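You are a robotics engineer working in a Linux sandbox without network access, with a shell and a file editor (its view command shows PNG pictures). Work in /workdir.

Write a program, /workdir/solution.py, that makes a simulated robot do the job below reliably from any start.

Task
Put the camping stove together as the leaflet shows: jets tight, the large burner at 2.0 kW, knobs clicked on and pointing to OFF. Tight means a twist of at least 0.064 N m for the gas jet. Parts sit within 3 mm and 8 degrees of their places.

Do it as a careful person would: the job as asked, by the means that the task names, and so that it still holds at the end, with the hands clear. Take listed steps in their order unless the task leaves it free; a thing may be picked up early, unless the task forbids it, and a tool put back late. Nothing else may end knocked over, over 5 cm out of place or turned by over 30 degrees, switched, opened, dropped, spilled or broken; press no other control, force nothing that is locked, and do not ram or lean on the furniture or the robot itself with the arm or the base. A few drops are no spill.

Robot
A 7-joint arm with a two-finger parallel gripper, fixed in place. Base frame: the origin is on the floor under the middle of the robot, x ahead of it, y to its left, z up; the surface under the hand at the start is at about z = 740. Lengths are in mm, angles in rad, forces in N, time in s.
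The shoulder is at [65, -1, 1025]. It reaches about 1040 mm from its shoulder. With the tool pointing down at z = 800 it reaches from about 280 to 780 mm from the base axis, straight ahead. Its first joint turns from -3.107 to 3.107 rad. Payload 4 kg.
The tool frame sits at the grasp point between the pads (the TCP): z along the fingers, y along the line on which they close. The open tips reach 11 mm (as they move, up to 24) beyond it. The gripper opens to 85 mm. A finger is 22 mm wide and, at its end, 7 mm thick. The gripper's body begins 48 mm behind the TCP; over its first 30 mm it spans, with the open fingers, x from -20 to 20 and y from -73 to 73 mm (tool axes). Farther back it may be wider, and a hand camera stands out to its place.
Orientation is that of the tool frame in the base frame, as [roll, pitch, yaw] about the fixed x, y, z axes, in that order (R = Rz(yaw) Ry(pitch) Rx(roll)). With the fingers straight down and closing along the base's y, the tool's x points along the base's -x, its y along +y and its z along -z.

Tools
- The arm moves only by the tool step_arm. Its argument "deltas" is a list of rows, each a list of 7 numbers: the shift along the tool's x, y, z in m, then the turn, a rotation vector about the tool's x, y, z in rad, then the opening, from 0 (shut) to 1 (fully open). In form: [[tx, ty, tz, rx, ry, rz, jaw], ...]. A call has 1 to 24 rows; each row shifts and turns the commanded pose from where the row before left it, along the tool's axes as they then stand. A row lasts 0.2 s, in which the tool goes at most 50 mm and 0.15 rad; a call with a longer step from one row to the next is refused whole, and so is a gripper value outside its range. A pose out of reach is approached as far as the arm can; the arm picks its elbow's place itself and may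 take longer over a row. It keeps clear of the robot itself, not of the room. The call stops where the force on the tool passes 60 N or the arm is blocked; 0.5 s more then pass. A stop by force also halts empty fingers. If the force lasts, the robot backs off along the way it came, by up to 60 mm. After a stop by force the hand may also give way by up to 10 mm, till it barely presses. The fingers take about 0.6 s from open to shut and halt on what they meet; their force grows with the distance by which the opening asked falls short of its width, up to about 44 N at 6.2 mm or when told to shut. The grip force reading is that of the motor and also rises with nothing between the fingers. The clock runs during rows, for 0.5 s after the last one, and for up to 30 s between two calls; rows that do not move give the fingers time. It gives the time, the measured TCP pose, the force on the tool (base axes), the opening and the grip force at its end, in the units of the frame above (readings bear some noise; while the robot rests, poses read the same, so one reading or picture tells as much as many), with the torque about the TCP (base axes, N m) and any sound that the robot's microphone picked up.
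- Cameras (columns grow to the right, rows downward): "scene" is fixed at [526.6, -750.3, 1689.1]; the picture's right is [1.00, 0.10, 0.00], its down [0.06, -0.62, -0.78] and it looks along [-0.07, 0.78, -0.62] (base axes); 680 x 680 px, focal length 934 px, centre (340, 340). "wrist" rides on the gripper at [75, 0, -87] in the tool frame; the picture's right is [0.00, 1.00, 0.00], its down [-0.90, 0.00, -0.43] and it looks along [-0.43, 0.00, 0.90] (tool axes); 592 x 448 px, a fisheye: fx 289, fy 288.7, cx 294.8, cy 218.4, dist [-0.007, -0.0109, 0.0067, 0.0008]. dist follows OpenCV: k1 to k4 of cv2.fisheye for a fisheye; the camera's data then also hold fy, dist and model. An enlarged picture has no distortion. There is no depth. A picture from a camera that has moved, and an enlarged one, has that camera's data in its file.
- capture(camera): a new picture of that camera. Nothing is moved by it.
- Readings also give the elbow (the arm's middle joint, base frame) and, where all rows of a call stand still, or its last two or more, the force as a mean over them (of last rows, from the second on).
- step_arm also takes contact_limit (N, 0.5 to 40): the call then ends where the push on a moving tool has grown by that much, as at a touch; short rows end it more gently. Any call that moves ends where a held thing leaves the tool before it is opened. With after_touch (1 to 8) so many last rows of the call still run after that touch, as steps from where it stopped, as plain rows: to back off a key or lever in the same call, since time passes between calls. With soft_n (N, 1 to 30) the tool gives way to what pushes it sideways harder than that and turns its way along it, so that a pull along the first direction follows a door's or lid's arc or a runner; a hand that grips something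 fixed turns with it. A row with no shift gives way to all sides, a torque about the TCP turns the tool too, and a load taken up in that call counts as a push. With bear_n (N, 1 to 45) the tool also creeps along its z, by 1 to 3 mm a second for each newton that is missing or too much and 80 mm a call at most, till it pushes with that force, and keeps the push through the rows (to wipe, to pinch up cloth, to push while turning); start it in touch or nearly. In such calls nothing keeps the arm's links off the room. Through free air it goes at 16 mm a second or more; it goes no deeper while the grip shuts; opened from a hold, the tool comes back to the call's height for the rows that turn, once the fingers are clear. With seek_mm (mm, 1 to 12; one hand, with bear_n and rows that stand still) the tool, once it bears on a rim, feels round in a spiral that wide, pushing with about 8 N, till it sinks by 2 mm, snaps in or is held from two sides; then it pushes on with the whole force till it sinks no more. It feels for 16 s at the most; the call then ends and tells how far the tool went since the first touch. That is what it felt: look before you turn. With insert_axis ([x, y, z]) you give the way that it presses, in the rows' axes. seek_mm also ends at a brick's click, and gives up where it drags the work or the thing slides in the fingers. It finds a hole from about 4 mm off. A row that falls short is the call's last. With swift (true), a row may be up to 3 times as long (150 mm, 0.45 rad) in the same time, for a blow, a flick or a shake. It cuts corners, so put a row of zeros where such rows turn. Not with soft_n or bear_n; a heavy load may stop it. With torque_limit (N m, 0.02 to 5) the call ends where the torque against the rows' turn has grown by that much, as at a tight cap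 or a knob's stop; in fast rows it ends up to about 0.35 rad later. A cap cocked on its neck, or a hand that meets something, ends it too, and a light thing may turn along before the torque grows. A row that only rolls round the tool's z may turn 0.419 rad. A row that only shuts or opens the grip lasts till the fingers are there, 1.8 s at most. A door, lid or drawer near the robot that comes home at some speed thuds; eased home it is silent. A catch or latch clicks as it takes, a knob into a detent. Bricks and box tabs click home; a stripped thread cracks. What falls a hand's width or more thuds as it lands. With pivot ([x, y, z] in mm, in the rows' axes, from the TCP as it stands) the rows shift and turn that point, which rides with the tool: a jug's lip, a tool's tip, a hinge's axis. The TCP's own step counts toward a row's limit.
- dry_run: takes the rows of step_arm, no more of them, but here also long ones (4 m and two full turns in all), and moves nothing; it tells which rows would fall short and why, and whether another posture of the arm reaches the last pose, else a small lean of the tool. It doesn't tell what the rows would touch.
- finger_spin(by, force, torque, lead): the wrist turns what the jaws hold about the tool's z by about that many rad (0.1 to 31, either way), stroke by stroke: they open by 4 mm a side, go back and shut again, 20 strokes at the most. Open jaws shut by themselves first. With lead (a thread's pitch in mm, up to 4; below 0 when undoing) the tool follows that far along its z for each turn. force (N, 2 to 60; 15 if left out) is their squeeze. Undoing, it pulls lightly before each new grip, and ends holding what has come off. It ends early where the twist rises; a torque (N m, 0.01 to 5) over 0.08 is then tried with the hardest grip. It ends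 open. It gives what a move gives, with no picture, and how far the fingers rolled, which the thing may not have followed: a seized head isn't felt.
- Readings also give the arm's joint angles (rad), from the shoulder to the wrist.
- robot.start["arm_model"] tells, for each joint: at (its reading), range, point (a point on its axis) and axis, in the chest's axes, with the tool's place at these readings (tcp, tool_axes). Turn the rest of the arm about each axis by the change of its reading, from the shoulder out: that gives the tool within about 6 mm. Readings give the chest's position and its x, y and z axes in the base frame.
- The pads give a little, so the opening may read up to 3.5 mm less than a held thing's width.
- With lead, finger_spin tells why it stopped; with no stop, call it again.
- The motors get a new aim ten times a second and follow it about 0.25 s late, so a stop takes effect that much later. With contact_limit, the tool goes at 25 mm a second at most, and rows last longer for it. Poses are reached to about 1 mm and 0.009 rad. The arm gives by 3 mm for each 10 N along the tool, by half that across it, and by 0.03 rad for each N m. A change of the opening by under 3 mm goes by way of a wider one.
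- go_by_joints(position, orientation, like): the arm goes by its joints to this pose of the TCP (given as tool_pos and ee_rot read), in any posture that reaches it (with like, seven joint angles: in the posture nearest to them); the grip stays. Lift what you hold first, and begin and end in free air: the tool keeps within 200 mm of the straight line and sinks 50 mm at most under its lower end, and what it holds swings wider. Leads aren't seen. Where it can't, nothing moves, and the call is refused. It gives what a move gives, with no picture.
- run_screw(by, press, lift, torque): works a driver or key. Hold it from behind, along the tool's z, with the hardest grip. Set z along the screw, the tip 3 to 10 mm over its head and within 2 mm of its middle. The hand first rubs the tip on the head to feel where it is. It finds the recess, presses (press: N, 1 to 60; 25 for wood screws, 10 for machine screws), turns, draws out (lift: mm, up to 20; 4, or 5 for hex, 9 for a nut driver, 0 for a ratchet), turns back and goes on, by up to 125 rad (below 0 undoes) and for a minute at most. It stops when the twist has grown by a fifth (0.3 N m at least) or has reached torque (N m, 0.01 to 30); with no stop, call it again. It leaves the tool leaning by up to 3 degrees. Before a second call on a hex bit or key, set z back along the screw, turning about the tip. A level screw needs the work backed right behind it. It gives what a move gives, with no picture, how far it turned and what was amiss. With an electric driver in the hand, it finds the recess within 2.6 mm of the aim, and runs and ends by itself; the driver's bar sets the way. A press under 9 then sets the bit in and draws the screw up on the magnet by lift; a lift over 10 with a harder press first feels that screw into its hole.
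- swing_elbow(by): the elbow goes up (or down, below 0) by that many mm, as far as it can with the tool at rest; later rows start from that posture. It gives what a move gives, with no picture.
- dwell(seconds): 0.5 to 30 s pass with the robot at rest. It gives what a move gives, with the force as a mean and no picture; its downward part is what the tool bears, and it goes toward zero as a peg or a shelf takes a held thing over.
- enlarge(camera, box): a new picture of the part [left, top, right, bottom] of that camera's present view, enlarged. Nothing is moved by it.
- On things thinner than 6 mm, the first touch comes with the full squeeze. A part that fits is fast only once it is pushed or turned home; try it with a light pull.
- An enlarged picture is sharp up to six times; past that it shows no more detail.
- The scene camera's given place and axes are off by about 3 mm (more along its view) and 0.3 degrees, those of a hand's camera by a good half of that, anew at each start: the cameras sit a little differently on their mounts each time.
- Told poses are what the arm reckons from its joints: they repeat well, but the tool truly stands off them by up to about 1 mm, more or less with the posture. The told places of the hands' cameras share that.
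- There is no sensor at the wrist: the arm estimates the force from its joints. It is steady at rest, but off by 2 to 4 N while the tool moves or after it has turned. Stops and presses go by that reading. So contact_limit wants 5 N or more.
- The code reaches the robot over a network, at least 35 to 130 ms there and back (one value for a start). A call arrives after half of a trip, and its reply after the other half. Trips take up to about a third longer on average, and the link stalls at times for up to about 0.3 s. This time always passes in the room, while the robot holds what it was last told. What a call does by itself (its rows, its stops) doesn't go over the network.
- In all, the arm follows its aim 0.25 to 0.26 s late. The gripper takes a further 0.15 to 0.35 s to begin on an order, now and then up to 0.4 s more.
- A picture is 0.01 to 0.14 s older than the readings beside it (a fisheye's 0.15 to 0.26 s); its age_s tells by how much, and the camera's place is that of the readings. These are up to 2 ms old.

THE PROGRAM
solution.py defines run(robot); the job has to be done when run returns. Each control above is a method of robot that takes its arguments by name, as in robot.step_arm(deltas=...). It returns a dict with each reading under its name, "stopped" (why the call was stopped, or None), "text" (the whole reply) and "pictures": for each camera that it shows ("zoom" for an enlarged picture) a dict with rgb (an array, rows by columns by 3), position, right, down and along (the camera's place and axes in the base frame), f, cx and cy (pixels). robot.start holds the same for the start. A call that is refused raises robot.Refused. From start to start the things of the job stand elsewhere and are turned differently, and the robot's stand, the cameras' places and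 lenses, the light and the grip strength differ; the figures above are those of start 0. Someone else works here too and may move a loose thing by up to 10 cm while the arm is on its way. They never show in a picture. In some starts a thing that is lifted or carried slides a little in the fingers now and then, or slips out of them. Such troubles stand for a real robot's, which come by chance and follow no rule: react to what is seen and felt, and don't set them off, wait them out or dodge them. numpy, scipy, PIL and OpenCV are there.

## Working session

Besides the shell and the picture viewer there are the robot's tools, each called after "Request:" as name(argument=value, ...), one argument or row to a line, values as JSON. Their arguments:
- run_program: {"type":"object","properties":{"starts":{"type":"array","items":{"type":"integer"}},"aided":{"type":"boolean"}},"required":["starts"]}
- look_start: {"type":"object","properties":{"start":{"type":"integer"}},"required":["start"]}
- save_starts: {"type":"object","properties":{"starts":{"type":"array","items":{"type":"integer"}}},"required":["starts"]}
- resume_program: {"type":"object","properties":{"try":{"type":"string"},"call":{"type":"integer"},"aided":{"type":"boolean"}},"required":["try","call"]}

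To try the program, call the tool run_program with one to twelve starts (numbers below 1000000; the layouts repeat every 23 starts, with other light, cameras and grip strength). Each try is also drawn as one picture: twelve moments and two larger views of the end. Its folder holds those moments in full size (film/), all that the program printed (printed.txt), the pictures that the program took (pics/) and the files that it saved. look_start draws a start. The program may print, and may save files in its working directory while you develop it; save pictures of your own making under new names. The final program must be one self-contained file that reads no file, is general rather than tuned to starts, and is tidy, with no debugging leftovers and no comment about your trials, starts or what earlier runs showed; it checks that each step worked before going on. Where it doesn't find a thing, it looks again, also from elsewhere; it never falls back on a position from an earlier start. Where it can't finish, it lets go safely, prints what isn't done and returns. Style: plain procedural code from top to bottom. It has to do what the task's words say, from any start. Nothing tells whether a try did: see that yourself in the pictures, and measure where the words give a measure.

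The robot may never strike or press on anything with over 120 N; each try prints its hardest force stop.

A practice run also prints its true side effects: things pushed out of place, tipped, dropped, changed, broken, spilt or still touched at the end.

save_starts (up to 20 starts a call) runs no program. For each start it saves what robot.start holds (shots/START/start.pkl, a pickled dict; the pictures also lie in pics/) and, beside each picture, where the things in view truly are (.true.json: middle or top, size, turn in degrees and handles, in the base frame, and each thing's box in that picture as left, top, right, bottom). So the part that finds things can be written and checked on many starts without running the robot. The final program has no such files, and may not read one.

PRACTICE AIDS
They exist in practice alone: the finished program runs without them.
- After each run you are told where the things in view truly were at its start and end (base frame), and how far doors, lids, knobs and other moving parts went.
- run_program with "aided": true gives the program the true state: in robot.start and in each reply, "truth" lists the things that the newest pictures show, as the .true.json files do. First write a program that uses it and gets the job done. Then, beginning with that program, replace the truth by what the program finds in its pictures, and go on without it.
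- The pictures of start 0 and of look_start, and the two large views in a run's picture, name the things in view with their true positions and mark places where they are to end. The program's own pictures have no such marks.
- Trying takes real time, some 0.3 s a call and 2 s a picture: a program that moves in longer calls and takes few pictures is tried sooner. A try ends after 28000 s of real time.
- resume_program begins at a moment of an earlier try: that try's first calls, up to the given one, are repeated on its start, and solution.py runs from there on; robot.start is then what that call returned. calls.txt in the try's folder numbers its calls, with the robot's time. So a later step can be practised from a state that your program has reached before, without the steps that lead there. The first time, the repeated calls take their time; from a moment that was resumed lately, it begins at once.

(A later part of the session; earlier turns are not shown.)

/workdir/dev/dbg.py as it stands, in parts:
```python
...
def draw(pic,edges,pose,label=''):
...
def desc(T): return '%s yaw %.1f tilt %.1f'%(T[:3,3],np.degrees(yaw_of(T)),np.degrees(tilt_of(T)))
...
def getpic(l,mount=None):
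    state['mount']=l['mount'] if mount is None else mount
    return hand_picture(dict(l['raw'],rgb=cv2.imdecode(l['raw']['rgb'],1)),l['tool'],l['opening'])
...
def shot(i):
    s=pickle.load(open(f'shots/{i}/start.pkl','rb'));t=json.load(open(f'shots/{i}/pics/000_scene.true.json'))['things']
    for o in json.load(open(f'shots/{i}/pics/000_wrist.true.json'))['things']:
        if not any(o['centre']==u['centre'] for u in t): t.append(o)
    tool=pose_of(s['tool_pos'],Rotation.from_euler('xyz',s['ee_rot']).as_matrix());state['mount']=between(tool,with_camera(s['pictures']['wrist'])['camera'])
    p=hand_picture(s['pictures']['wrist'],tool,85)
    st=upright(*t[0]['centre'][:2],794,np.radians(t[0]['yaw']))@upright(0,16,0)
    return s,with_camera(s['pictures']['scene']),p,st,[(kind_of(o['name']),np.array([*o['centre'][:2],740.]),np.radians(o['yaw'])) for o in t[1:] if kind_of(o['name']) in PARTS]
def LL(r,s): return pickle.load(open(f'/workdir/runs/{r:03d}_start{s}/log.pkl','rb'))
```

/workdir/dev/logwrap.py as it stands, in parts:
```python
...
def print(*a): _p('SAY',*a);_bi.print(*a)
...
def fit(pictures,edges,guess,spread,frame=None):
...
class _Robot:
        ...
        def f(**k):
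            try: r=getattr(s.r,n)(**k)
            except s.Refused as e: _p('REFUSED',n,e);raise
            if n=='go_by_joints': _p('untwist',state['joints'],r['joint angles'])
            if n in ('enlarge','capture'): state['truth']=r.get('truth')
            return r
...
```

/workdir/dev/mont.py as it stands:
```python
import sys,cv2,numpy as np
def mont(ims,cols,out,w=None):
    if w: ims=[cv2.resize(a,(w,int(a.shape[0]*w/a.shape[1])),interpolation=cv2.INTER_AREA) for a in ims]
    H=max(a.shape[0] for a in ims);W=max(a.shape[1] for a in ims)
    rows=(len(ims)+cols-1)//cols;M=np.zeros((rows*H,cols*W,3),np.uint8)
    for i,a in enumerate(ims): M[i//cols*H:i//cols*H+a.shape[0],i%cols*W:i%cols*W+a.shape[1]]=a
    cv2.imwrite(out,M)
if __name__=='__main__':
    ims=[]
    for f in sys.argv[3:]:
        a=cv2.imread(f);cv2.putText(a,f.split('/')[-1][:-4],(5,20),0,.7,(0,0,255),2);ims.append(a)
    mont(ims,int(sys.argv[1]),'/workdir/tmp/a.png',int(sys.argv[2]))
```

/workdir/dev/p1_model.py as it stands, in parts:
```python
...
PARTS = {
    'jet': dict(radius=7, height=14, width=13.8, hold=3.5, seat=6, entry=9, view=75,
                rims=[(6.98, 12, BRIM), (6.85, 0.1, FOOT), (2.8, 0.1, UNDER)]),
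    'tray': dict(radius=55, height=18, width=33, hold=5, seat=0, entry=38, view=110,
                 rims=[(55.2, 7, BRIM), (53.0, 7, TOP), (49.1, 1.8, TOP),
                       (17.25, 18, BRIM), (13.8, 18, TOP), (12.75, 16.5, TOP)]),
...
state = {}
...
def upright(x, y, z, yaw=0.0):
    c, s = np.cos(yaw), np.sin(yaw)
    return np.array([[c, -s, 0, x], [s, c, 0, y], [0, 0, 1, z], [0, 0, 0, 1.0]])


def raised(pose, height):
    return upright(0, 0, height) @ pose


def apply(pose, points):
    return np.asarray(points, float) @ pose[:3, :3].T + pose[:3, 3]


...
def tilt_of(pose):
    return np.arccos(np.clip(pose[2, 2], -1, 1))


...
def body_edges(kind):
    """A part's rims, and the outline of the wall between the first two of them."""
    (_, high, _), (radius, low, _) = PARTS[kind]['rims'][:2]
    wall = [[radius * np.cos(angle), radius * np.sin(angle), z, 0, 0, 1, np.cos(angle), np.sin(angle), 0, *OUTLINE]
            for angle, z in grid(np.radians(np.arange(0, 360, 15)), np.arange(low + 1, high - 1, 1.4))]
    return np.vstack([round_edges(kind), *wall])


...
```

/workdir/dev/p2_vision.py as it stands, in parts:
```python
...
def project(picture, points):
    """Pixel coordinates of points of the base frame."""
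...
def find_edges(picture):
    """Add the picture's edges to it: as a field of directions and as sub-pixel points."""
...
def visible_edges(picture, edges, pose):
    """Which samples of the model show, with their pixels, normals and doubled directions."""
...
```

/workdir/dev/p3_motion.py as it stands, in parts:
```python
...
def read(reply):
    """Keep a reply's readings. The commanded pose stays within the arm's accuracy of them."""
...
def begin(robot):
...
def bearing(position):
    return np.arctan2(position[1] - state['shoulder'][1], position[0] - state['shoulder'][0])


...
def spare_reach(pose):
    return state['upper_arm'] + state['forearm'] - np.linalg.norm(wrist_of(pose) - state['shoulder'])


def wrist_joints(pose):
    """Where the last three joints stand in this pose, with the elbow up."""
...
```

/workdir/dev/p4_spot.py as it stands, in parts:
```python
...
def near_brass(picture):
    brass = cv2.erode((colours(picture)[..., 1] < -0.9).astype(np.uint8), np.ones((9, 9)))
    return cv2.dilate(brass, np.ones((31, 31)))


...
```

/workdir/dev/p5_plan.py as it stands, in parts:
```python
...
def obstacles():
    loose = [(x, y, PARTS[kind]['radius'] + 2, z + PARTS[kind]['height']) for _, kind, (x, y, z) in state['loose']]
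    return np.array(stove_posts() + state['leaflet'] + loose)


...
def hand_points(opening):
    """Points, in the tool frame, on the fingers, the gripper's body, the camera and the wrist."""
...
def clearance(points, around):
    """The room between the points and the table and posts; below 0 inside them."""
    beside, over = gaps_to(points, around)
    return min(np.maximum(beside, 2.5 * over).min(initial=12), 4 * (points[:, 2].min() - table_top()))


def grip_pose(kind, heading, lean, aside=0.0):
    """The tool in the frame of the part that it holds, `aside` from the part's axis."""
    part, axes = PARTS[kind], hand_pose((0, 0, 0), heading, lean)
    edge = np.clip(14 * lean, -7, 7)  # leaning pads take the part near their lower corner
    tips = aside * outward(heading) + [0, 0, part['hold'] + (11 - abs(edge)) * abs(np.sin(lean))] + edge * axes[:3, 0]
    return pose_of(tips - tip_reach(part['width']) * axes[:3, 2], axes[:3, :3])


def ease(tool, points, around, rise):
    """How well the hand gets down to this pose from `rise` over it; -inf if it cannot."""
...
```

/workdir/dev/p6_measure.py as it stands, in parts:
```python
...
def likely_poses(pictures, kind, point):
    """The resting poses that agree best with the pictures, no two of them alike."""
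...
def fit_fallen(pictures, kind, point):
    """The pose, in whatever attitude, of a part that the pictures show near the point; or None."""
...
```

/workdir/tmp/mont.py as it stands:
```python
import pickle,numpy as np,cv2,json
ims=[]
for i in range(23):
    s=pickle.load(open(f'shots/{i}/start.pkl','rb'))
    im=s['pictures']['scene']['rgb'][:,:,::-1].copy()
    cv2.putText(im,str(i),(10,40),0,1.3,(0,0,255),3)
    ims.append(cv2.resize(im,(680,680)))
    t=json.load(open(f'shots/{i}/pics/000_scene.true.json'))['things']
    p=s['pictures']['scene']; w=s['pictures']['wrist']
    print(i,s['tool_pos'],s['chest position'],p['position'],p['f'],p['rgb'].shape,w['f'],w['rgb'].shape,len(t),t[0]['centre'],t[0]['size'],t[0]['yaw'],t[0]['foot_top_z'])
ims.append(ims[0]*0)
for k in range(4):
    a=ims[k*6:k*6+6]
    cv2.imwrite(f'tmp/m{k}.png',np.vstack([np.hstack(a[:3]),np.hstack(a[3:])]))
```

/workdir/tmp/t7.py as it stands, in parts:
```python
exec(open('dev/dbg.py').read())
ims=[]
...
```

View /workdir/tmp/a.png

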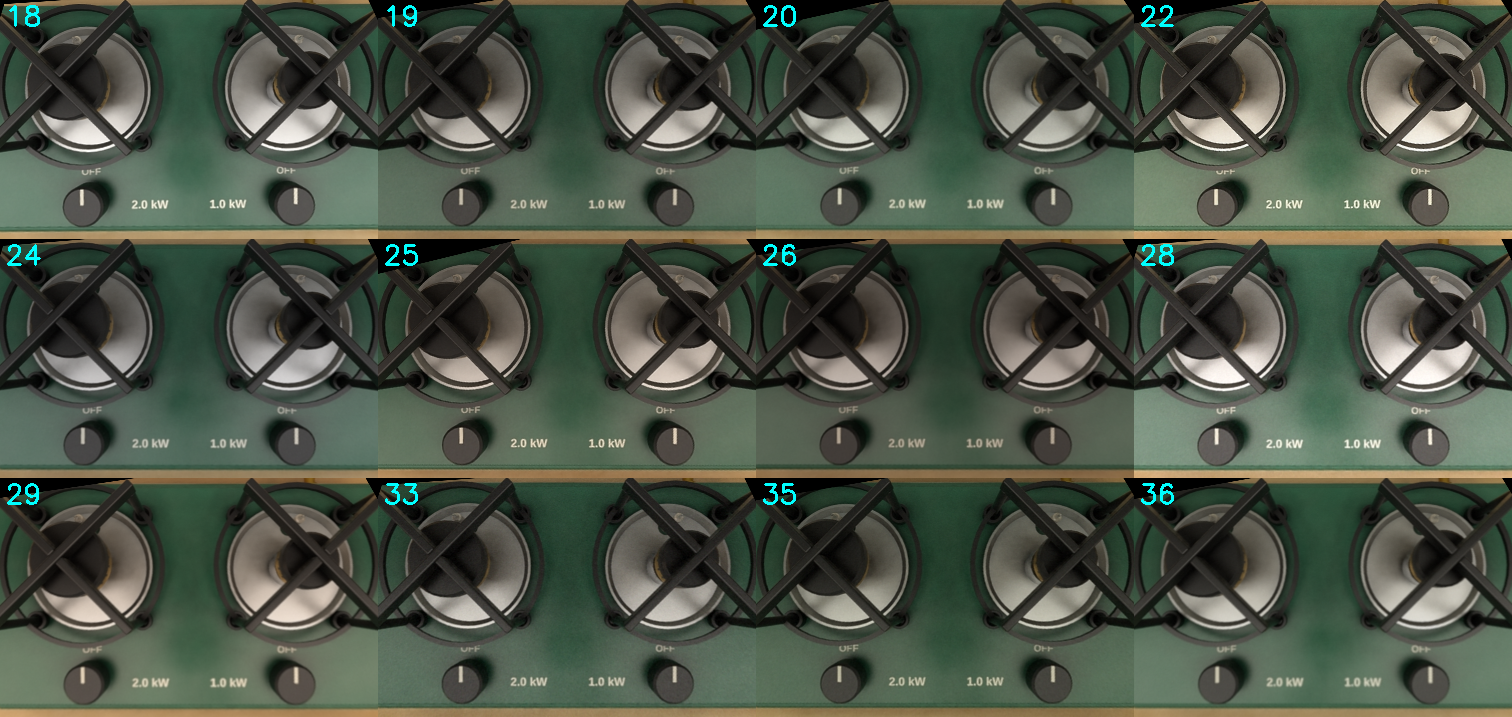

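Request:
run_program(
  starts=[8,9,2,5,12,17,10,0],
  aided=true,
)

```text
start 8: the program ran to its end; ended at 1023 s after 432 calls; force stops 0; side effects: none; picture: runs/018_start8/film.png
truly, at the start (base frame, mm): stove body middle [344.0, 471.0, 786.0], turned -44.0 degrees; drip tray middle [93.0, 648.0, 749.0], turned 37.0 degrees; mixing tube middle [59.0, 489.0, 753.0], turned -104.0 degrees; large burner crown middle [591.0, 175.0, 748.0], turned 105.0 degrees; large burner cap middle [-48.0, 771.0, 748.0], turned 75.0 degrees; pan support middle [179.0, 789.0, 775.0], turned -35.0 degrees; drip tray middle [464.0, 204.0, 749.0], turned -133.0 degrees; mixing tube middle [208.0, 361.0, 753.0], turned 92.0 degrees; small burner crown middle [-26.0, 677.0, 748.0], turned 49.0 degrees; small burner cap middle [489.0, 48.0, 748.0], turned 125.0 degrees; pan support middle [620.0, 360.0, 775.0], turned 133.0 degrees; gas jet middle [246.0, 318.0, 747.0], turned 147.0 degrees; control knob middle [110.0, 439.0, 750.0], turned 73.0 degrees; gas jet middle [225.0, 285.0, 747.0], turned 146.0 degrees; control knob middle [314.0, 266.0, 750.0], turned 24.0 degrees
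truly, at the end (base frame, mm): stove body middle [344.0, 472.0, 786.0], turned -44.0 degrees; drip tray middle [291.0, 543.0, 803.0], turned -44.0 degrees; large burner crown middle [291.0, 543.0, 828.0], turned 151.0 degrees; large burner cap middle [291.0, 544.0, 838.0], turned 30.0 degrees; pan support middle [291.0, 543.0, 829.0], turned -44.0 degrees; drip tray middle [417.0, 421.0, 803.0], turned -43.0 degrees; small burner crown middle [417.0, 421.0, 828.0], turned 16.0 degrees; small burner cap middle [417.0, 422.0, 838.0], turned -169.0 degrees; pan support middle [417.0, 420.0, 829.0], turned -134.0 degrees; control knob middle [221.0, 472.0, 806.0], turned -44.0 degrees; control knob middle [348.0, 349.0, 806.0], turned -44.0 degrees
Trying again: the tray is no longer where it was seen.
Trying again: the small crown slipped.
Trying again: test drop.
The stove is assembled.

start 9: the program ran to its end; ended at 2467 s after 798 calls; force stops 0; side effects: none; picture: runs/018_start9/film.png
truly, at the start (base frame, mm): stove body middle [407.0, 484.0, 786.0], turned -46.0 degrees; drip tray middle [157.0, 639.0, 749.0], turned 49.0 degrees; mixing tube middle [268.0, 383.0, 753.0], turned -76.0 degrees; large burner crown middle [648.0, 96.0, 748.0], turned -112.0 degrees; large burner cap middle [337.0, 755.0, 748.0], turned 172.0 degrees; pan support middle [191.0, 848.0, 775.0], turned 10.0 degrees; drip tray middle [498.0, 176.0, 749.0], turned -135.0 degrees; mixing tube middle [519.0, 61.0, 753.0], turned -44.0 degrees; small burner crown middle [127.0, 496.0, 748.0], turned 111.0 degrees; small burner cap middle [709.0, 173.0, 748.0], turned -14.0 degrees; pan support middle [646.0, 297.0, 775.0], turned 42.0 degrees;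 gas jet middle [201.0, 484.0, 747.0], turned -83.0 degrees; control knob middle [44.0, 579.0, 750.0], turned 12.0 degrees; gas jet middle [248.0, 337.0, 747.0], turned -177.0 degrees; control knob middle [409.0, 240.0, 750.0], turned -42.0 degrees
truly, at the end (base frame, mm): stove body middle [407.0, 484.0, 786.0], turned -46.0 degrees; drip tray middle [355.0, 558.0, 803.0], turned -46.0 degrees; large burner crown middle [356.0, 558.0, 828.0], turned -97.0 degrees; large burner cap middle [356.0, 557.0, 838.0], turned 157.0 degrees; pan support middle [356.0, 557.0, 829.0], turned 44.0 degrees; drip tray middle [478.0, 430.0, 803.0], turned -46.0 degrees; small burner crown middle [478.0, 430.0, 828.0], turned 83.0 degrees; small burner cap middle [478.0, 430.0, 838.0], turned 70.0 degrees; pan support middle [478.0, 431.0, 829.0], turned 134.0 degrees; control knob middle [407.0, 362.0, 806.0], turned -46.0 degrees; control knob middle [284.0, 489.0, 806.0], turned -46.0 degrees
Trying again: test drop.
Trying again: the tray slipped.
Trying again: the fingers missed the tube.
Trying again: test drop.
Trying again: test drop.
Trying again: test drop.
Trying again: test drop.
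The stove is assembled.

start 2: the program ran to its end; ended at 1539 s after 626 calls; force stops 0; side effects: none; picture: runs/018_start2/film.png
truly, at the start (base frame, mm): stove body middle [401.0, 538.0, 786.0], turned -46.0 degrees; drip tray middle [102.0, 647.0, 749.0], turned 39.0 degrees; mixing tube middle [291.0, 341.0, 753.0], turned -66.0 degrees; large burner crown middle [618.0, 98.0, 748.0], turned -142.0 degrees; large burner cap middle [-27.0, 777.0, 748.0], turned 73.0 degrees; pan support middle [289.0, 865.0, 775.0], turned -42.0 degrees; drip tray middle [488.0, 255.0, 749.0], turned -128.0 degrees; mixing tube middle [158.0, 433.0, 753.0], turned -108.0 degrees; small burner crown middle [-53.0, 642.0, 748.0], turned 154.0 degrees; small burner cap middle [758.0, 244.0, 748.0], turned -153.0 degrees; pan support middle [623.0, 331.0, 775.0], turned 135.0 degrees; gas jet middle [228.0, 335.0, 747.0], turned 26.0 degrees; control knob middle [246.0, 441.0, 750.0], turned 70.0 degrees; gas jet middle [344.0, 291.0, 747.0], turned -160.0 degrees; control knob middle [373.0, 177.0, 750.0], turned -174.0 degrees
truly, at the end (base frame, mm): stove body middle [401.0, 538.0, 786.0], turned -46.0 degrees; drip tray middle [350.0, 611.0, 803.0], turned -44.0 degrees; large burner crown middle [348.0, 612.0, 828.0], turned -150.0 degrees; large burner cap middle [348.0, 613.0, 838.0], turned 8.0 degrees; pan support middle [349.0, 611.0, 829.0], turned 45.0 degrees; drip tray middle [473.0, 485.0, 803.0], turned -46.0 degrees; small burner crown middle [473.0, 485.0, 828.0], turned 119.0 degrees; small burner cap middle [474.0, 485.0, 838.0], turned -118.0 degrees; pan support middle [473.0, 486.0, 829.0], turned -136.0 degrees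; control knob middle [279.0, 542.0, 806.0], turned -46.0 degrees; control knob middle [402.0, 416.0, 806.0], turned -45.0 degrees
Trying again: test drop.
Trying again: test drop.
Trying again: test drop.
Trying again: test drop.
Trying again: test drop.
Trying again: test drop.
Trying again: test drop.
Trying again: test drop.
The stove is assembled.

start 5: the program ran to its end; ended at 1431 s after 575 calls; force stops 0; side effects: none; picture: runs/018_start5/film.png
truly, at the start (base frame, mm): stove body middle [485.0, 485.0, 786.0], turned -45.0 degrees; drip tray middle [207.0, 609.0, 749.0], turned 13.0 degrees; mixing tube middle [292.0, 403.0, 753.0], turned -146.0 degrees; large burner crown middle [767.0, 93.0, 748.0], turned 30.0 degrees; large burner cap middle [140.0, 806.0, 748.0], turned 33.0 degrees; pan support middle [362.0, 783.0, 775.0], turned -5.0 degrees; drip tray middle [607.0, 174.0, 749.0], turned -119.0 degrees; mixing tube middle [365.0, 312.0, 753.0], turned -145.0 degrees; small burner crown middle [76.0, 740.0, 748.0], turned -177.0 degrees; small burner cap middle [454.0, 172.0, 748.0], turned 150.0 degrees; pan support middle [739.0, 289.0, 775.0], turned -147.0 degrees; gas jet middle [347.0, 405.0, 747.0], turned 86.0 degrees; control knob middle [156.0, 496.0, 750.0], turned -147.0 degrees; gas jet middle [425.0, 344.0, 747.0], turned -75.0 degrees; control knob middle [485.0, 262.0, 750.0], turned -62.0 degrees
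truly, at the end (base frame, mm): stove body middle [485.0, 485.0, 786.0], turned -45.0 degrees; drip tray middle [433.0, 558.0, 803.0], turned -45.0 degrees; large burner crown middle [433.0, 559.0, 828.0], turned 75.0 degrees; large burner cap middle [433.0, 558.0, 838.0], turned 18.0 degrees; pan support middle [433.0, 557.0, 829.0], turned 45.0 degrees; drip tray middle [558.0, 433.0, 803.0], turned -45.0 degrees; mixing tube middle [558.0, 433.0, 813.0], turned -160.0 degrees; small burner crown middle [558.0, 433.0, 828.0], turned 137.0 degrees; small burner cap middle [558.0, 433.0, 838.0], turned -159.0 degrees; pan support middle [557.0, 432.0, 829.0], turned -135.0 degrees; control knob middle [363.0, 487.0, 806.0], turned -45.0 degrees; control knob middle [487.0, 363.0, 806.0], turned -45.0 degrees
Trying again: test drop.
Trying again: test drop.
Trying again: test drop.
The stove is assembled.

start 12: the program ran to its end; ended at 1815 s after 604 calls; force stops 0; side effects: none; picture: runs/018_start12/film.png
truly, at the start (base frame, mm): stove body middle [467.0, 534.0, 786.0], turned -46.0 degrees; drip tray middle [106.0, 596.0, 749.0], turned -135.0 degrees; mixing tube middle [33.0, 673.0, 753.0], turned -28.0 degrees; large burner crown middle [648.0, 89.0, 748.0], turned 77.0 degrees; large burner cap middle [116.0, 853.0, 748.0], turned -66.0 degrees; pan support middle [232.0, 708.0, 775.0], turned 145.0 degrees; drip tray middle [554.0, 218.0, 749.0], turned -98.0 degrees; mixing tube middle [452.0, 313.0, 753.0], turned -25.0 degrees; small burner crown middle [46.0, 798.0, 748.0], turned -77.0 degrees; small burner cap middle [668.0, 282.0, 748.0], turned 45.0 degrees; pan support middle [772.0, 365.0, 775.0], turned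 -22.0 degrees; gas jet middle [191.0, 485.0, 747.0], turned -145.0 degrees; control knob middle [281.0, 500.0, 750.0], turned 48.0 degrees; gas jet middle [246.0, 422.0, 747.0], turned 91.0 degrees; control knob middle [337.0, 370.0, 750.0], turned -99.0 degrees
truly, at the end (base frame, mm): stove body middle [467.0, 534.0, 786.0], turned -46.0 degrees; drip tray middle [537.0, 480.0, 803.0], turned -47.0 degrees; mixing tube middle [416.0, 608.0, 813.0], turned -45.0 degrees; large burner crown middle [417.0, 608.0, 828.0], turned 130.0 degrees; large burner cap middle [417.0, 609.0, 838.0], turned -93.0 degrees; pan support middle [416.0, 608.0, 829.0], turned 134.0 degrees; drip tray middle [416.0, 607.0, 803.0], turned -46.0 degrees; mixing tube middle [537.0, 481.0, 813.0], turned -21.0 degrees; small burner crown middle [538.0, 481.0, 828.0], turned -159.0 degrees; small burner cap middle [538.0, 480.0, 838.0], turned 100.0 degrees; pan support middle [660.0, 453.0, 798.0], turned 14.0 degrees; control knob middle [281.0, 500.0, 750.0], turned 48.0 degrees; control knob middle [337.0, 370.0, 750.0], turned -99.0 degrees
Trying again: test drop.
Trying again: the jet is no longer where it was seen.
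Trying again: test drop.
Trying again: test drop.
Trying again: test drop.
Trying again: test drop.
Trying again: test drop.
Trying again: test drop.
Trying again: the hand cannot get at the support.
Trying again: the hand cannot get at the support.
Trying again: the hand cannot get at the support.
Trying again: the hand cannot get at the support.
Trying again: the hand cannot get at the support.
Trying again: the hand cannot get at the support.
Trying again: the hand cannot get at the support.
Trying again: the hand cannot get at the support.
Trying again: the hand cannot get at the support.
Trying again: the hand cannot get at the support.
Trying again: the hand cannot get at the support.
Stopped: the support could not be fitted.
Not done: right support, left knob, right knob.

start 17: the program ran to its end; ended at 1630 s after 496 calls; force stops 0; side effects: none; picture: runs/018_start17/film.png
truly, at the start (base frame, mm): stove body middle [485.0, 485.0, 786.0], turned -45.0 degrees; drip tray middle [166.0, 607.0, 749.0], turned 2.0 degrees; mixing tube middle [290.0, 438.0, 753.0], turned -135.0 degrees; large burner crown middle [753.0, 189.0, 748.0], turned -64.0 degrees; large burner cap middle [128.0, 765.0, 748.0], turned 178.0 degrees; pan support middle [347.0, 770.0, 775.0], turned -32.0 degrees; drip tray middle [624.0, 218.0, 749.0], turned -124.0 degrees; mixing tube middle [624.0, 53.0, 753.0], turned 34.0 degrees; small burner crown middle [63.0, 714.0, 748.0], turned 5.0 degrees; small burner cap middle [543.0, 106.0, 748.0], turned -115.0 degrees; pan support middle [835.0, 316.0, 775.0], turned -77.0 degrees; gas jet middle [307.0, 381.0, 747.0], turned -60.0 degrees; control knob middle [218.0, 485.0, 750.0], turned 21.0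 degrees; gas jet middle [435.0, 286.0, 747.0], turned 19.0 degrees; control knob middle [461.0, 198.0, 750.0], turned 5.0 degrees
truly, at the end (base frame, mm): stove body middle [485.0, 485.0, 786.0], turned -45.0 degrees; drip tray middle [433.0, 557.0, 803.0], turned -45.0 degrees; mixing tube middle [433.0, 557.0, 813.0], turned -140.0 degrees; large burner crown middle [433.0, 558.0, 828.0], turned -29.0 degrees; large burner cap middle [128.0, 765.0, 748.0], turned 178.0 degrees; pan support middle [347.0, 770.0, 775.0], turned -32.0 degrees; drip tray middle [557.0, 433.0, 803.0], turned -44.0 degrees; mixing tube middle [557.0, 433.0, 813.0], turned 60.0 degrees; small burner crown middle [281.0, 722.0, 759.0], turned 96.0 degrees; small burner cap middle [543.0, 106.0, 748.0], turned -115.0 degrees; pan support middle [835.0, 316.0, 775.0], turned -77.0 degrees; gas jet middle [433.0, 557.0, 807.0], turned -60.0 degrees; control knob middle [218.0, 485.0, 750.0], turned 21.0 degrees; gas jet middle [557.0, 433.0, 807.0], turned 36.0 degrees; control knob middle [461.0, 198.0, 750.0], turned 5.0 degrees
Trying again: test drop.
Trying again: test drop.
Trying again: the hand cannot get at the small crown.
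Trying again: the hand cannot get at the small crown.
Stopped: no loose small crown was found.
Not done: right small crown, left large cap, right small cap, left support, right support, left knob, right knob.

start 10: the program ran to its end; ended at 1307 s after 574 calls; force stops 0; side effects: none; picture: runs/018_start10/film.png
truly, at the start (base frame, mm): stove body middle [450.0, 450.0, 786.0], turned -45.0 degrees; drip tray middle [215.0, 681.0, 749.0], turned 23.0 degrees; mixing tube middle [343.0, 317.0, 753.0], turned -167.0 degrees; large burner crown middle [698.0, 45.0, 748.0], turned -36.0 degrees; large burner cap middle [82.0, 790.0, 748.0], turned 94.0 degrees; pan support middle [357.0, 779.0, 775.0], turned -30.0 degrees; drip tray middle [585.0, 108.0, 749.0], turned -31.0 degrees; mixing tube middle [416.0, 183.0, 753.0], turned 67.0 degrees; small burner crown middle [70.0, 636.0, 748.0], turned 25.0 degrees; small burner cap middle [760.0, 147.0, 748.0], turned -28.0 degrees; pan support middle [684.0, 242.0, 775.0], turned -48.0 degrees; gas jet middle [314.0, 350.0, 747.0], turned -5.0 degrees; control knob middle [223.0, 386.0, 750.0], turned -176.0 degrees; gas jet middle [346.0, 251.0, 747.0], turned -14.0 degrees; control knob middle [451.0, 231.0, 750.0], turned 66.0 degrees
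truly, at the end (base frame, mm): stove body middle [450.0, 450.0, 786.0], turned -45.0 degrees; drip tray middle [397.0, 523.0, 803.0], turned -45.0 degrees; large burner crown middle [397.0, 522.0, 828.0], turned 19.0 degrees; large burner cap middle [398.0, 522.0, 838.0], turned 66.0 degrees; pan support middle [397.0, 522.0, 829.0], turned -46.0 degrees; drip tray middle [522.0, 398.0, 803.0], turned -45.0 degrees; small burner crown middle [522.0, 398.0, 828.0], turned -30.0 degrees; small burner cap middle [522.0, 398.0, 838.0], turned 66.0 degrees; pan support middle [522.0, 398.0, 829.0], turned -45.0 degrees; control knob middle [452.0, 328.0, 806.0], turned -45.0 degrees; control knob middle [327.0, 452.0, 806.0], turned -44.0 degrees
Trying again: test drop.
Trying again: test drop.
Trying again: the tray is no longer where it was seen.
Trying again: test drop.
Trying again: test drop.
Trying again: test drop.
The stove is assembled.

start 0: the program ran to its end; ended at 1534 s after 621 calls; force stops 0; side effects: none; picture: runs/018_start0/film.png
truly, at the start (base frame, mm): stove body middle [390.0, 450.0, 786.0], turned -44.0 degrees; drip tray middle [74.0, 555.0, 749.0], turned -12.0 degrees; mixing tube middle [-86.0, 620.0, 753.0], turned -157.0 degrees; large burner crown middle [543.0, 12.0, 748.0], turned 48.0 degrees; large burner cap middle [-45.0, 757.0, 748.0], turned -75.0 degrees; pan support middle [210.0, 681.0, 775.0], turned -25.0 degrees; drip tray middle [468.0, 161.0, 749.0], turned -137.0 degrees; mixing tube middle [172.0, 443.0, 753.0], turned -9.0 degrees; small burner crown middle [76.0, 731.0, 748.0], turned 161.0 degrees; small burner cap middle [735.0, 132.0, 748.0], turned -120.0 degrees; pan support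 middle [690.0, 292.0, 775.0], turned -118.0 degrees; gas jet middle [281.0, 285.0, 747.0], turned -87.0 degrees; control knob middle [197.0, 369.0, 750.0], turned 116.0 degrees; gas jet middle [310.0, 227.0, 747.0], turned -103.0 degrees; control knob middle [350.0, 262.0, 750.0], turned -118.0 degrees
truly, at the end (base frame, mm): stove body middle [390.0, 450.0, 786.0], turned -44.0 degrees; drip tray middle [336.0, 522.0, 803.0], turned -44.0 degrees; large burner crown middle [336.0, 522.0, 828.0], turned -12.0 degrees; large burner cap middle [336.0, 522.0, 838.0], turned -69.0 degrees; pan support middle [337.0, 521.0, 829.0], turned -44.0 degrees; drip tray middle [462.0, 399.0, 803.0], turned -44.0 degrees; small burner crown middle [463.0, 398.0, 828.0], turned -140.0 degrees; small burner cap middle [463.0, 399.0, 838.0], turned -135.0 degrees; pan support middle [462.0, 398.0, 829.0], turned -134.0 degrees; control knob middle [267.0, 450.0, 806.0], turned -45.0 degrees; control knob middle [393.0, 327.0, 806.0], turned -44.0 degrees
Trying again: test drop.
Trying again: test drop.
Trying again: test drop.
Trying again: test drop.
Trying again: the large crown slipped.
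Trying again: test drop.
Trying again: the small crown slipped.
Trying again: test drop.
The stove is assembled.
```

```bash
cd /workdir; for s in 12 17 9; do echo "-- $s"; grep -h "==\|DROP\|FALLEN\|SAY\|FINAL.*9 9 9\|OTHER" runs/018_start$s/dev.txt | uniq | awk '/^==/{h=$0;next}{if(h!=""){print h;h=""};print}' | cut -c1-150 | grep -v "test drop" > tmp/o$s; done; grep -A12 "== support 1" tmp/o12 | head -8; head -24 tmp/o17; echo; cat tmp/o9 | head -70; grep -c "9 9 9" runs/018*/dev.txt
```

```text
-- 12
-- 17
-- 9
== support 1
DROP [207.  52.  31.]
== support 1
FALLEN 158 ([660.0, 452.0, 799.0], 40) at [192.0, 69.0, 4.0] true [((660.0, 452.0, 798.0), 40)]
   PLAN None OTHER
SAY Trying again: the hand cannot get at the support.
== support 1
FALLEN 162 ([660.0, 452.0, 799.0], 40) at [192.0, 70.0, 4.0] true [((660.0, 452.0, 798.0), 40)]
== jet 1
DROP [ 95. -65.  13.]
== jet 1
FALLEN 23 ([517.0, 382.0, 800.0], 0) at [95.0, -64.0, 6.0] true [((517.0, 382.0, 801.0), 0)]
   PLAN [([-0.17, 0.0], [-0.0, 1.0, -0.2]), ([0.0, 0.0], [0.0, 1.0, -0.0])] OTHER
== small crown 1
DROP [-199. -105.   30.]
== small crown 1
FALLEN 77 None at [-198.0, -104.0, -44.0] true [((281.0, 722.0, 759.0), 90), ((433.0, 558.0, 828.0), 0)]
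FALLEN 89 None at [-198.0, -104.0, -44.0] true [((281.0, 722.0, 759.0), 90), ((433.0, 558.0, 828.0), 0)]
FALLEN 92 None at [-460.0, -151.0, -44.0] true [((281.0, 722.0, 759.0), 90), ((433.0, 558.0, 828.0), 0)]
FALLEN 95 None at [-274.0, -181.0, -44.0] true [((281.0, 722.0, 759.0), 90), ((433.0, 558.0, 828.0), 0)]
FALLEN 98 None at [-122.0, -181.0, -44.0] true [((433.0, 558.0, 828.0), 0), ((281.0, 722.0, 759.0), 90)]
FALLEN 101 None at [-274.0, -28.0, -44.0] true [((281.0, 722.0, 759.0), 90), ((433.0, 558.0, 828.0), 0)]
FALLEN 104 None at [-122.0, -28.0, 10.0] true [((433.0, 558.0, 828.0), 0), ((281.0, 722.0, 759.0), 90)]
FALLEN 107 None at [-198.0, -257.0, -44.0] true [((281.0, 722.0, 759.0), 90), ((433.0, 558.0, 828.0), 0)]
FALLEN 110 None at [-351.0, -104.0, -44.0] true [((281.0, 722.0, 759.0), 90), ((433.0, 558.0, 828.0), 0)]
FALLEN 113 None at [-45.0, -105.0, 10.0] true [((433.0, 558.0, 828.0), 0), ((281.0, 722.0, 759.0), 90)]
FALLEN 116 None at [-198.0, 48.0, -44.0] true [((281.0, 722.0, 759.0), 90), ((433.0, 558.0, 828.0), 0)]
FALLEN 119 None at [-351.0, -257.0, -44.0] true [((281.0, 722.0, 759.0), 90), ((433.0, 558.0, 828.0), 0)]
FALLEN 122 None at [-45.0, -257.0, -44.0] true [((433.0, 558.0, 828.0), 0), ((281.0, 722.0, 759.0), 90)]
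FALLEN 125 ([281.0, 722.0, 759.0], 91) at [-311.0, 9.0, -35.0] true [((281.0, 722.0, 759.0), 90)]
   PLAN None OTHER
SAY Trying again: the hand cannot get at the small crown.

== tray 1
DROP [203. -79.  26.]
== tray 1
FALLEN 37 ([526.0, 268.0, 749.0], 0) at [238.0, -79.0, -45.0] true [((526.0, 269.0, 749.0), 0)]
SAY Trying again: the tray slipped.
== tray 1
FALLEN 43 ([528.0, 267.0, 749.0], 0) at [240.0, -79.0, -45.0] true [((528.0, 267.0, 749.0), 0)]
== tube 1
SAY Trying again: the fingers missed the tube.
== tube 1
DROP [178. -22.  31.]
== tube 1
FALLEN 69 None at [178.0, -22.0, 10.0] true [((537.0, 336.0, 752.0), 90), ((356.0, 557.0, 813.0), 0)]
FALLEN 87 None at [178.0, -22.0, 10.0] true [((537.0, 336.0, 752.0), 90), ((356.0, 557.0, 813.0), 0)]
FALLEN 90 None at [-23.0, -185.0, -44.0] true [((356.0, 557.0, 813.0), 0), ((537.0, 336.0, 752.0), 90)]
FALLEN 93 None at [383.0, -229.0, -44.0] true [((537.0, 336.0, 752.0), 90), ((356.0, 557.0, 813.0), 0)]
FALLEN 96 None at [103.0, -100.0, 10.0] true [((537.0, 336.0, 752.0), 90), ((356.0, 557.0, 813.0), 0)]
FALLEN 99 None at [256.0, -98.0, -44.0] true [((537.0, 336.0, 752.0), 90), ((356.0, 557.0, 813.0), 0)]
FALLEN 102 None at [101.0, 53.0, 10.0] true [((537.0, 336.0, 752.0), 90), ((356.0, 557.0, 813.0), 0)]
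FALLEN 105 None at [253.0, 55.0, -44.0] true [((537.0, 336.0, 752.0), 90), ((356.0, 557.0, 813.0), 0)]
FALLEN 108 None at [180.0, -175.0, -44.0] true [((537.0, 336.0, 752.0), 90), ((356.0, 557.0, 813.0), 0)]
FALLEN 111 None at [25.0, -24.0, 10.0] true [((356.0, 557.0, 813.0), 0), ((537.0, 336.0, 752.0), 90)]
FALLEN 114 None at [331.0, -20.0, -44.0] true [((537.0, 336.0, 752.0), 90), ((356.0, 557.0, 813.0), 0)]
FALLEN 117 None at [28.0, -177.0, -44.0] true [((356.0, 557.0, 813.0), 0), ((537.0, 336.0, 752.0), 90)]
FALLEN 120 None at [333.0, -173.0, -44.0] true [((537.0, 336.0, 752.0), 90), ((356.0, 557.0, 813.0), 0)]
FALLEN 123 None at [105.0, -252.0, -44.0] true [((537.0, 336.0, 752.0), 90), ((356.0, 557.0, 813.0), 0)]
FALLEN 126 None at [-50.0, -102.0, 10.0] true [((356.0, 557.0, 813.0), 0), ((537.0, 336.0, 752.0), 90)]
FALLEN 129 None at [258.0, -250.0, -44.0] true [((537.0, 336.0, 752.0), 90), ((356.0, 557.0, 813.0), 0)]
FALLEN 132 None at [-52.0, 51.0, 10.0] true [((356.0, 557.0, 813.0), 0), ((537.0, 336.0, 752.0), 90)]
FALLEN 135 None at [408.0, -95.0, -44.0] true [((537.0, 336.0, 752.0), 90), ((356.0, 557.0, 813.0), 0)]
FALLEN 138 None at [406.0, 57.0, -44.0] true [((537.0, 336.0, 752.0), 90), ((356.0, 557.0, 813.0), 0)]
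FALLEN 141 None at [-127.0, -27.0, 10.0] true [((356.0, 557.0, 813.0), 0), ((537.0, 336.0, 752.0), 90)]
FALLEN 144 None at [484.0, -18.0, -44.0] true [((537.0, 336.0, 752.0), 90), ((356.0, 557.0, 813.0), 0)]
FALLEN 147 None at [-98.0, -263.0, -44.0] true [((356.0, 557.0, 813.0), 0), ((537.0, 336.0, 752.0), 90)]
FALLEN 150 None at [55.0, -260.0, -44.0] true [((537.0, 336.0, 752.0), 90), ((356.0, 557.0, 813.0), 0)]
FALLEN 153 None at [-100.0, -110.0, 10.0] true [((356.0, 557.0, 813.0), 0), ((537.0, 336.0, 752.0), 90)]
FALLEN 156 None at [53.0, -108.0, 10.0] true [((537.0, 336.0, 752.0), 90), ((356.0, 557.0, 813.0), 0)]
FALLEN 159 None at [-175.0, -187.0, -44.0] true [((356.0, 557.0, 813.0), 0), ((537.0, 336.0, 752.0), 90)]
FALLEN 162 None at [130.0, -183.0, -44.0] true [((537.0, 336.0, 752.0), 90), ((356.0, 557.0, 813.0), 0)]
FALLEN 165 None at [-25.0, -32.0, 10.0] true [((356.0, 557.0, 813.0), 0), ((537.0, 336.0, 752.0), 90)]
FALLEN 168 None at [-178.0, -35.0, 10.0] true [((356.0, 557.0, 813.0), 0), ((537.0, 336.0, 752.0), 90)]
FALLEN 171 None at [128.0, -30.0, 10.0] true [((537.0, 336.0, 752.0), 90), ((356.0, 557.0, 813.0), 0)]
FALLEN 174 None at [-251.0, -265.0, -44.0] true [((356.0, 557.0, 813.0), 0), ((537.0, 336.0, 752.0), 90)]
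FALLEN 177 None at [-253.0, -112.0, -44.0] true [((356.0, 557.0, 813.0), 0), ((537.0, 336.0, 752.0), 90)]
FALLEN 180 None at [207.0, -258.0, -44.0] true [((537.0, 336.0, 752.0), 90), ((356.0, 557.0, 813.0), 0)]
FALLEN 183 None at [-102.0, 43.0, 10.0] true [((356.0, 557.0, 813.0), 0), ((537.0, 336.0, 752.0), 90)]
FALLEN 186 ([537.0, 336.0, 752.0], 89) at [198.0, -24.0, -42.0] true [((537.0, 336.0, 752.0), 90)]
   PLAN None OTHER
   PLAN [([-1.2, -0.0], [-0.0, 0.9, -1.2]), ([-1.53, -0.9], [-0.8, 1.3, -0.6])] OTHER
== tube 1
FALLEN 191 ([511.0, 188.0, 753.0], 0) at [285.0, -146.0, -42.0] true [((511.0, 189.0, 753.0), 180)]
== large crown -1
DROP [-44. -14.  47.]
== large crown -1
FALLEN 204 ([374.0, 517.0, 808.0], 14) at [-46.0, -14.0, 14.0] true [((374.0, 518.0, 808.0), 14)]
   PLAN [([0.75, -0.24], [0.2, 1.3, 0.6]), ([0.0, 0.0], [0.0, 1.2, -0.0])] OTHER
== small cap 1
DROP [98. -7. 72.]
== small cap 1
FALLEN 238 ([487.0, 417.0, 844.0], 1) at [104.0, -3.0, 50.0] true [((487.0, 417.0, 844.0), 0)]
   PLAN [([-0.07, -0.0], [-0.0, 1.1, -0.1]), ([0.0, 0.0], [0.0, 0.6, 0.0])] OTHER
== knob 1
DROP [ -42. -180.  -33.]
== knob 1
FALLEN 284 ([260.0, 400.0, 750.0], 0) at [-42.0, -178.0, -44.0] true [((259.0, 400.0, 750.0), 0)]
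SAY The stove is assembled.
runs/018_start0/dev.txt:0
runs/018_start10/dev.txt:0
runs/018_start12/dev.txt:0
runs/018_start17/dev.txt:0
runs/018_start2/dev.txt:0
runs/018_start5/dev.txt:0
runs/018_start8/dev.txt:0
runs/018_start9/dev.txt:0
```

```bash
cd /workdir && sed -n '25,32p' tmp/o17; cat > tmp/t8.py <<'E'
exec(open('dev/dbg.py').read())
ims=[]
for s,ns in ((12,(156,157,158)),(17,(127,128,129,131,132,133)),(9,(67,68,69))):
    L=LL(18,s)
    for n in ns:
        im=getpic(L[n])['rgb'][:,:,::-1].copy();cv2.putText(im,f'{s} {n}',(5,25),0,.9,(255,255,0),2);ims.append(im)
mont(ims,4,'tmp/a.png',370)
E
python3 tmp/t8.py
```

```text
== small crown 1
FALLEN 129 ([281.0, 722.0, 759.0], 90) at [-312.0, 9.0, -35.0] true [((281.0, 722.0, 759.0), 90)]
   PLAN None OTHER
SAY Trying again: the hand cannot get at the small crown.
== small crown 1
FALLEN 133 None at [-307.0, 15.0, -44.0] true [((281.0, 722.0, 759.0), 90), ((433.0, 558.0, 828.0), 0)]
FALLEN 145 None at [-307.0, 15.0, -44.0] true [((281.0, 722.0, 759.0), 90), ((433.0, 558.0, 828.0), 0)]
FALLEN 148 None at [-198.0, -105.0, -44.0] true [((281.0, 722.0, 759.0), 90), ((433.0, 558.0, 828.0), 0)]
```

View /workdir/tmp/a.png

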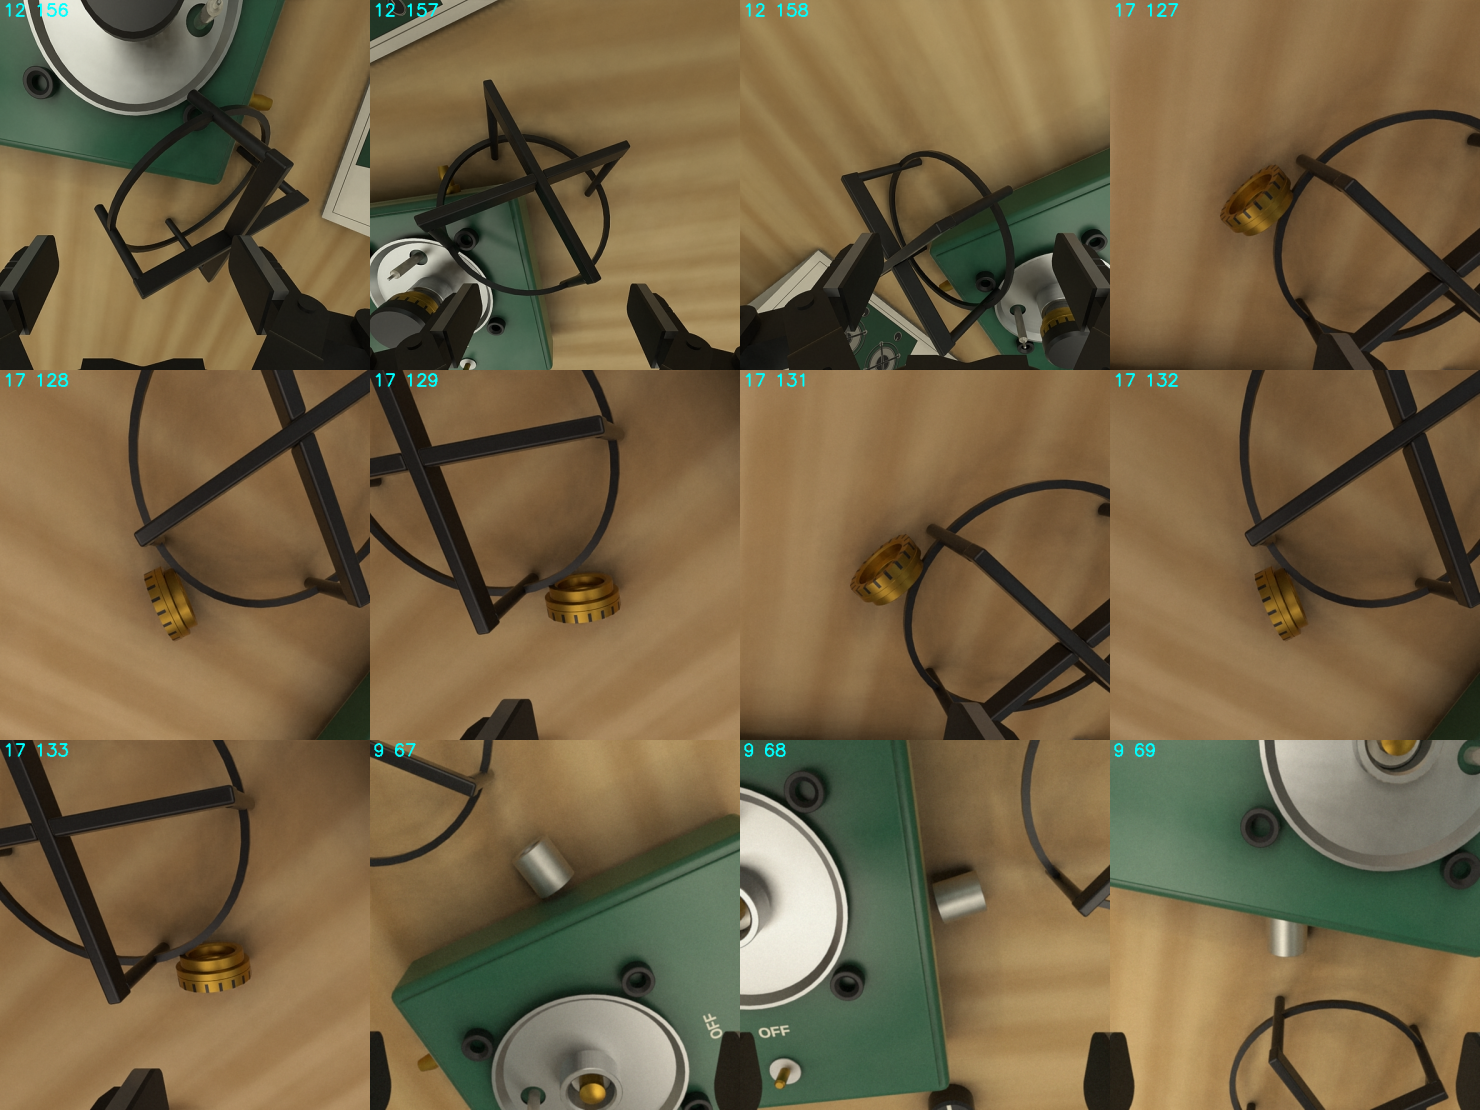

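```bash
cd /workdir && cat > tmp/t9.py <<'E'
exec(open('dev/dbg.py').read())
class R: pass
def setup(run,s,n):
    L=LL(run,s);l=L[n];r=R();r.start=shot(s%23)[0];begin(r)
    ft=l['fitted'] if isinstance(l['fitted'],dict) else {(k,d):p for k,d,p in l['fitted']}
    state.update(stove=l['stove'],fitted=ft,loose=l['loose'],leaflet=l['leaflet'],tool=l['tool'],aim=l['tool'],mount=l['mount']);return L,l
E
cat > tmp/t10.py <<'E'
exec(open('tmp/t9.py').read())
for run,s,n in ((18,12,158),(16,9,147)):
    L,l=setup(run,s,n);f=l['fallen'];T=f['T']
    if T is None: T=fit_fallen([getpic(L[k]) for k in f['pics']],'support',f['point'])
    pickle.dump(T,open(f'tmp/T{s}.pkl','wb'))
    ob=obstacles();pts=hand_points(17);print(desc(T),bearing(T[:3,3]),T[:3,2])
    for h in range(4):
        for lean in np.arange(-1.2,1.3,.3):
            t=T@grip_pose('support',h*np.pi/2,lean,-38)
            if spare_reach(raised(t,30))>-40: print(h,'%.1f'%lean,'spare %.0f'%spare_reach(raised(t,30)),wrist_joints(t),'room %.1f'%clearance(apply(t,pts),ob),'ease %.1f'%ease(t,pts,ob,30),t[:3,2])
for run,s,n in ((18,17,129),(18,17,133),(18,9,69)):
    L,l=setup(run,s,n);f=l['fallen'];kind=f['kind'];part=PARTS[kind];pictures=[getpic(L[k]) for k in f['pics']];edges=body_edges(kind)
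    for p in pictures:
        if 'crown' in kind: p['free']&=near_brass(p)
        find_edges(p)
    tip=min(0.1, 3 / part['radius']);out=[]
    for guess in likely_poses(pictures,kind,f['point']):
        pose, _ = fit(pictures, edges, guess, (1.5, 1.5, 2, tip, tip, 0), guess @ upright(0, 0, part['height'] / 2))
        shares = [fit([picture], edges, pose, (0.4, 0.4, 0.4, 0, 0, 0))[1] for picture in pictures]
        out.append((np.mean(shares),np.round(shares,2),[len(visible_edges(p, edges, pose)[0]) for p in pictures],apply(pose,(0,0,part['height']/2)).round(),round(np.degrees(tilt_of(pose))),pose))
    out.sort(key=lambda o:-o[0]);print(s,n)
    for o in out[:4]: print('  ',*o[1:5])
    for k,p in enumerate(pictures):
        u,v=project(p,out[0][3]).astype(int);im=cv2.copyMakeBorder(draw(p,edges,out[0][5]),100,100,100,100,0);cv2.imwrite(f'tmp/w{n}_{k}.png',im[v:v+200,u:u+200])
E
python3 tmp/t10.py; python3 dev/mont.py 3 330 tmp/w129_?.png tmp/w133_?.png tmp/w69_?.png
```

```text
[638.13 445.92 771.96] yaw 157.8 tilt 40.1 0.6568900562697715 [0.62 0.17 0.76]
1 -1.2 spare 78 [-0.96  0.85 -2.19] room 12.0 ease -inf [ 0.09  0.7  -0.71]
1 -0.9 spare -12 [-0.57  1.52 -2.75] room 12.0 ease -inf [-0.12  0.54 -0.84]
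3 0.9 spare 30 [-0.6   1.3   0.61] room 12.0 ease -1.8 [-0.12  0.54 -0.84]
3 1.2 spare 121 [-1.01  0.85  1.09] room 12.0 ease -3.2 [ 0.09  0.7  -0.71]
[576.6  384.53 770.08] yaw 153.8 tilt 40.7 0.6399578391182386 [0.64 0.13 0.76]
0 -1.2 spare 4 [0.76 1.72 1.97] room 2.4 ease -inf [ 0.39 -0.6  -0.7 ]
1 -1.2 spare 169 [-1.2   0.7  -1.88] room 12.0 ease -inf [ 0.13  0.69 -0.71]
1 -0.9 spare 77 [-0.65  1.06 -2.46] room 12.0 ease -inf [-0.09  0.54 -0.84]
1 -0.6 spare -17 [-0.46  1.79 -2.82] room 12.0 ease -inf [-0.31  0.34 -0.89]
2 1.2 spare -6 [ 0.77  1.91 -1.11] room 12.0 ease -inf [ 0.39 -0.6  -0.7 ]
3 0.6 spare 28 [-0.44  1.55  0.5 ] room 12.0 ease -1.4 [-0.31  0.34 -0.89]
3 0.9 spare 119 [-0.67  1.04  0.8 ] room 12.0 ease -2.0 [-0.09  0.54 -0.84]
3 1.2 spare 211 [-1.21  0.74  1.36] room 12.0 ease -4.1 [ 0.13  0.69 -0.71]
17 129
   [0.36 0.8  0.47] [277, 86, 321] [275. 722. 759.] 90
   [0.19 0.48 0.56] [277, 62, 64] [282. 731. 762.] 77
   [0.36 0.49 0.39] [267, 75, 313] [281. 725. 758.] 91
   [0.25 0.35 0.58] [207, 188, 35] [289. 727. 755.] 116
17 133
   [0.59 0.8  0.7 ] [320, 88, 277] [281. 722. 759.] 89
   [0.27 0.44 0.54] [293, 67, 71] [283. 729. 758.] 78
   [0.35 0.47 0.4 ] [267, 75, 309] [281. 726. 758.] 92
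   [0.44 0.33 0.32] [88, 321, 320] [278. 722. 758.] 76
9 69
   [0.88 0.77 0.17] [91, 91, 208] [538. 336. 752.] 89
   [0.82 0.8  0.17] [92, 91, 206] [538. 336. 752.] 90
   [0.52 0.3  0.12] [91, 91, 207] [536. 337. 755.] 102
   [0.19 0.46 0.15] [91, 92, 206] [542. 342. 764.] 85
```

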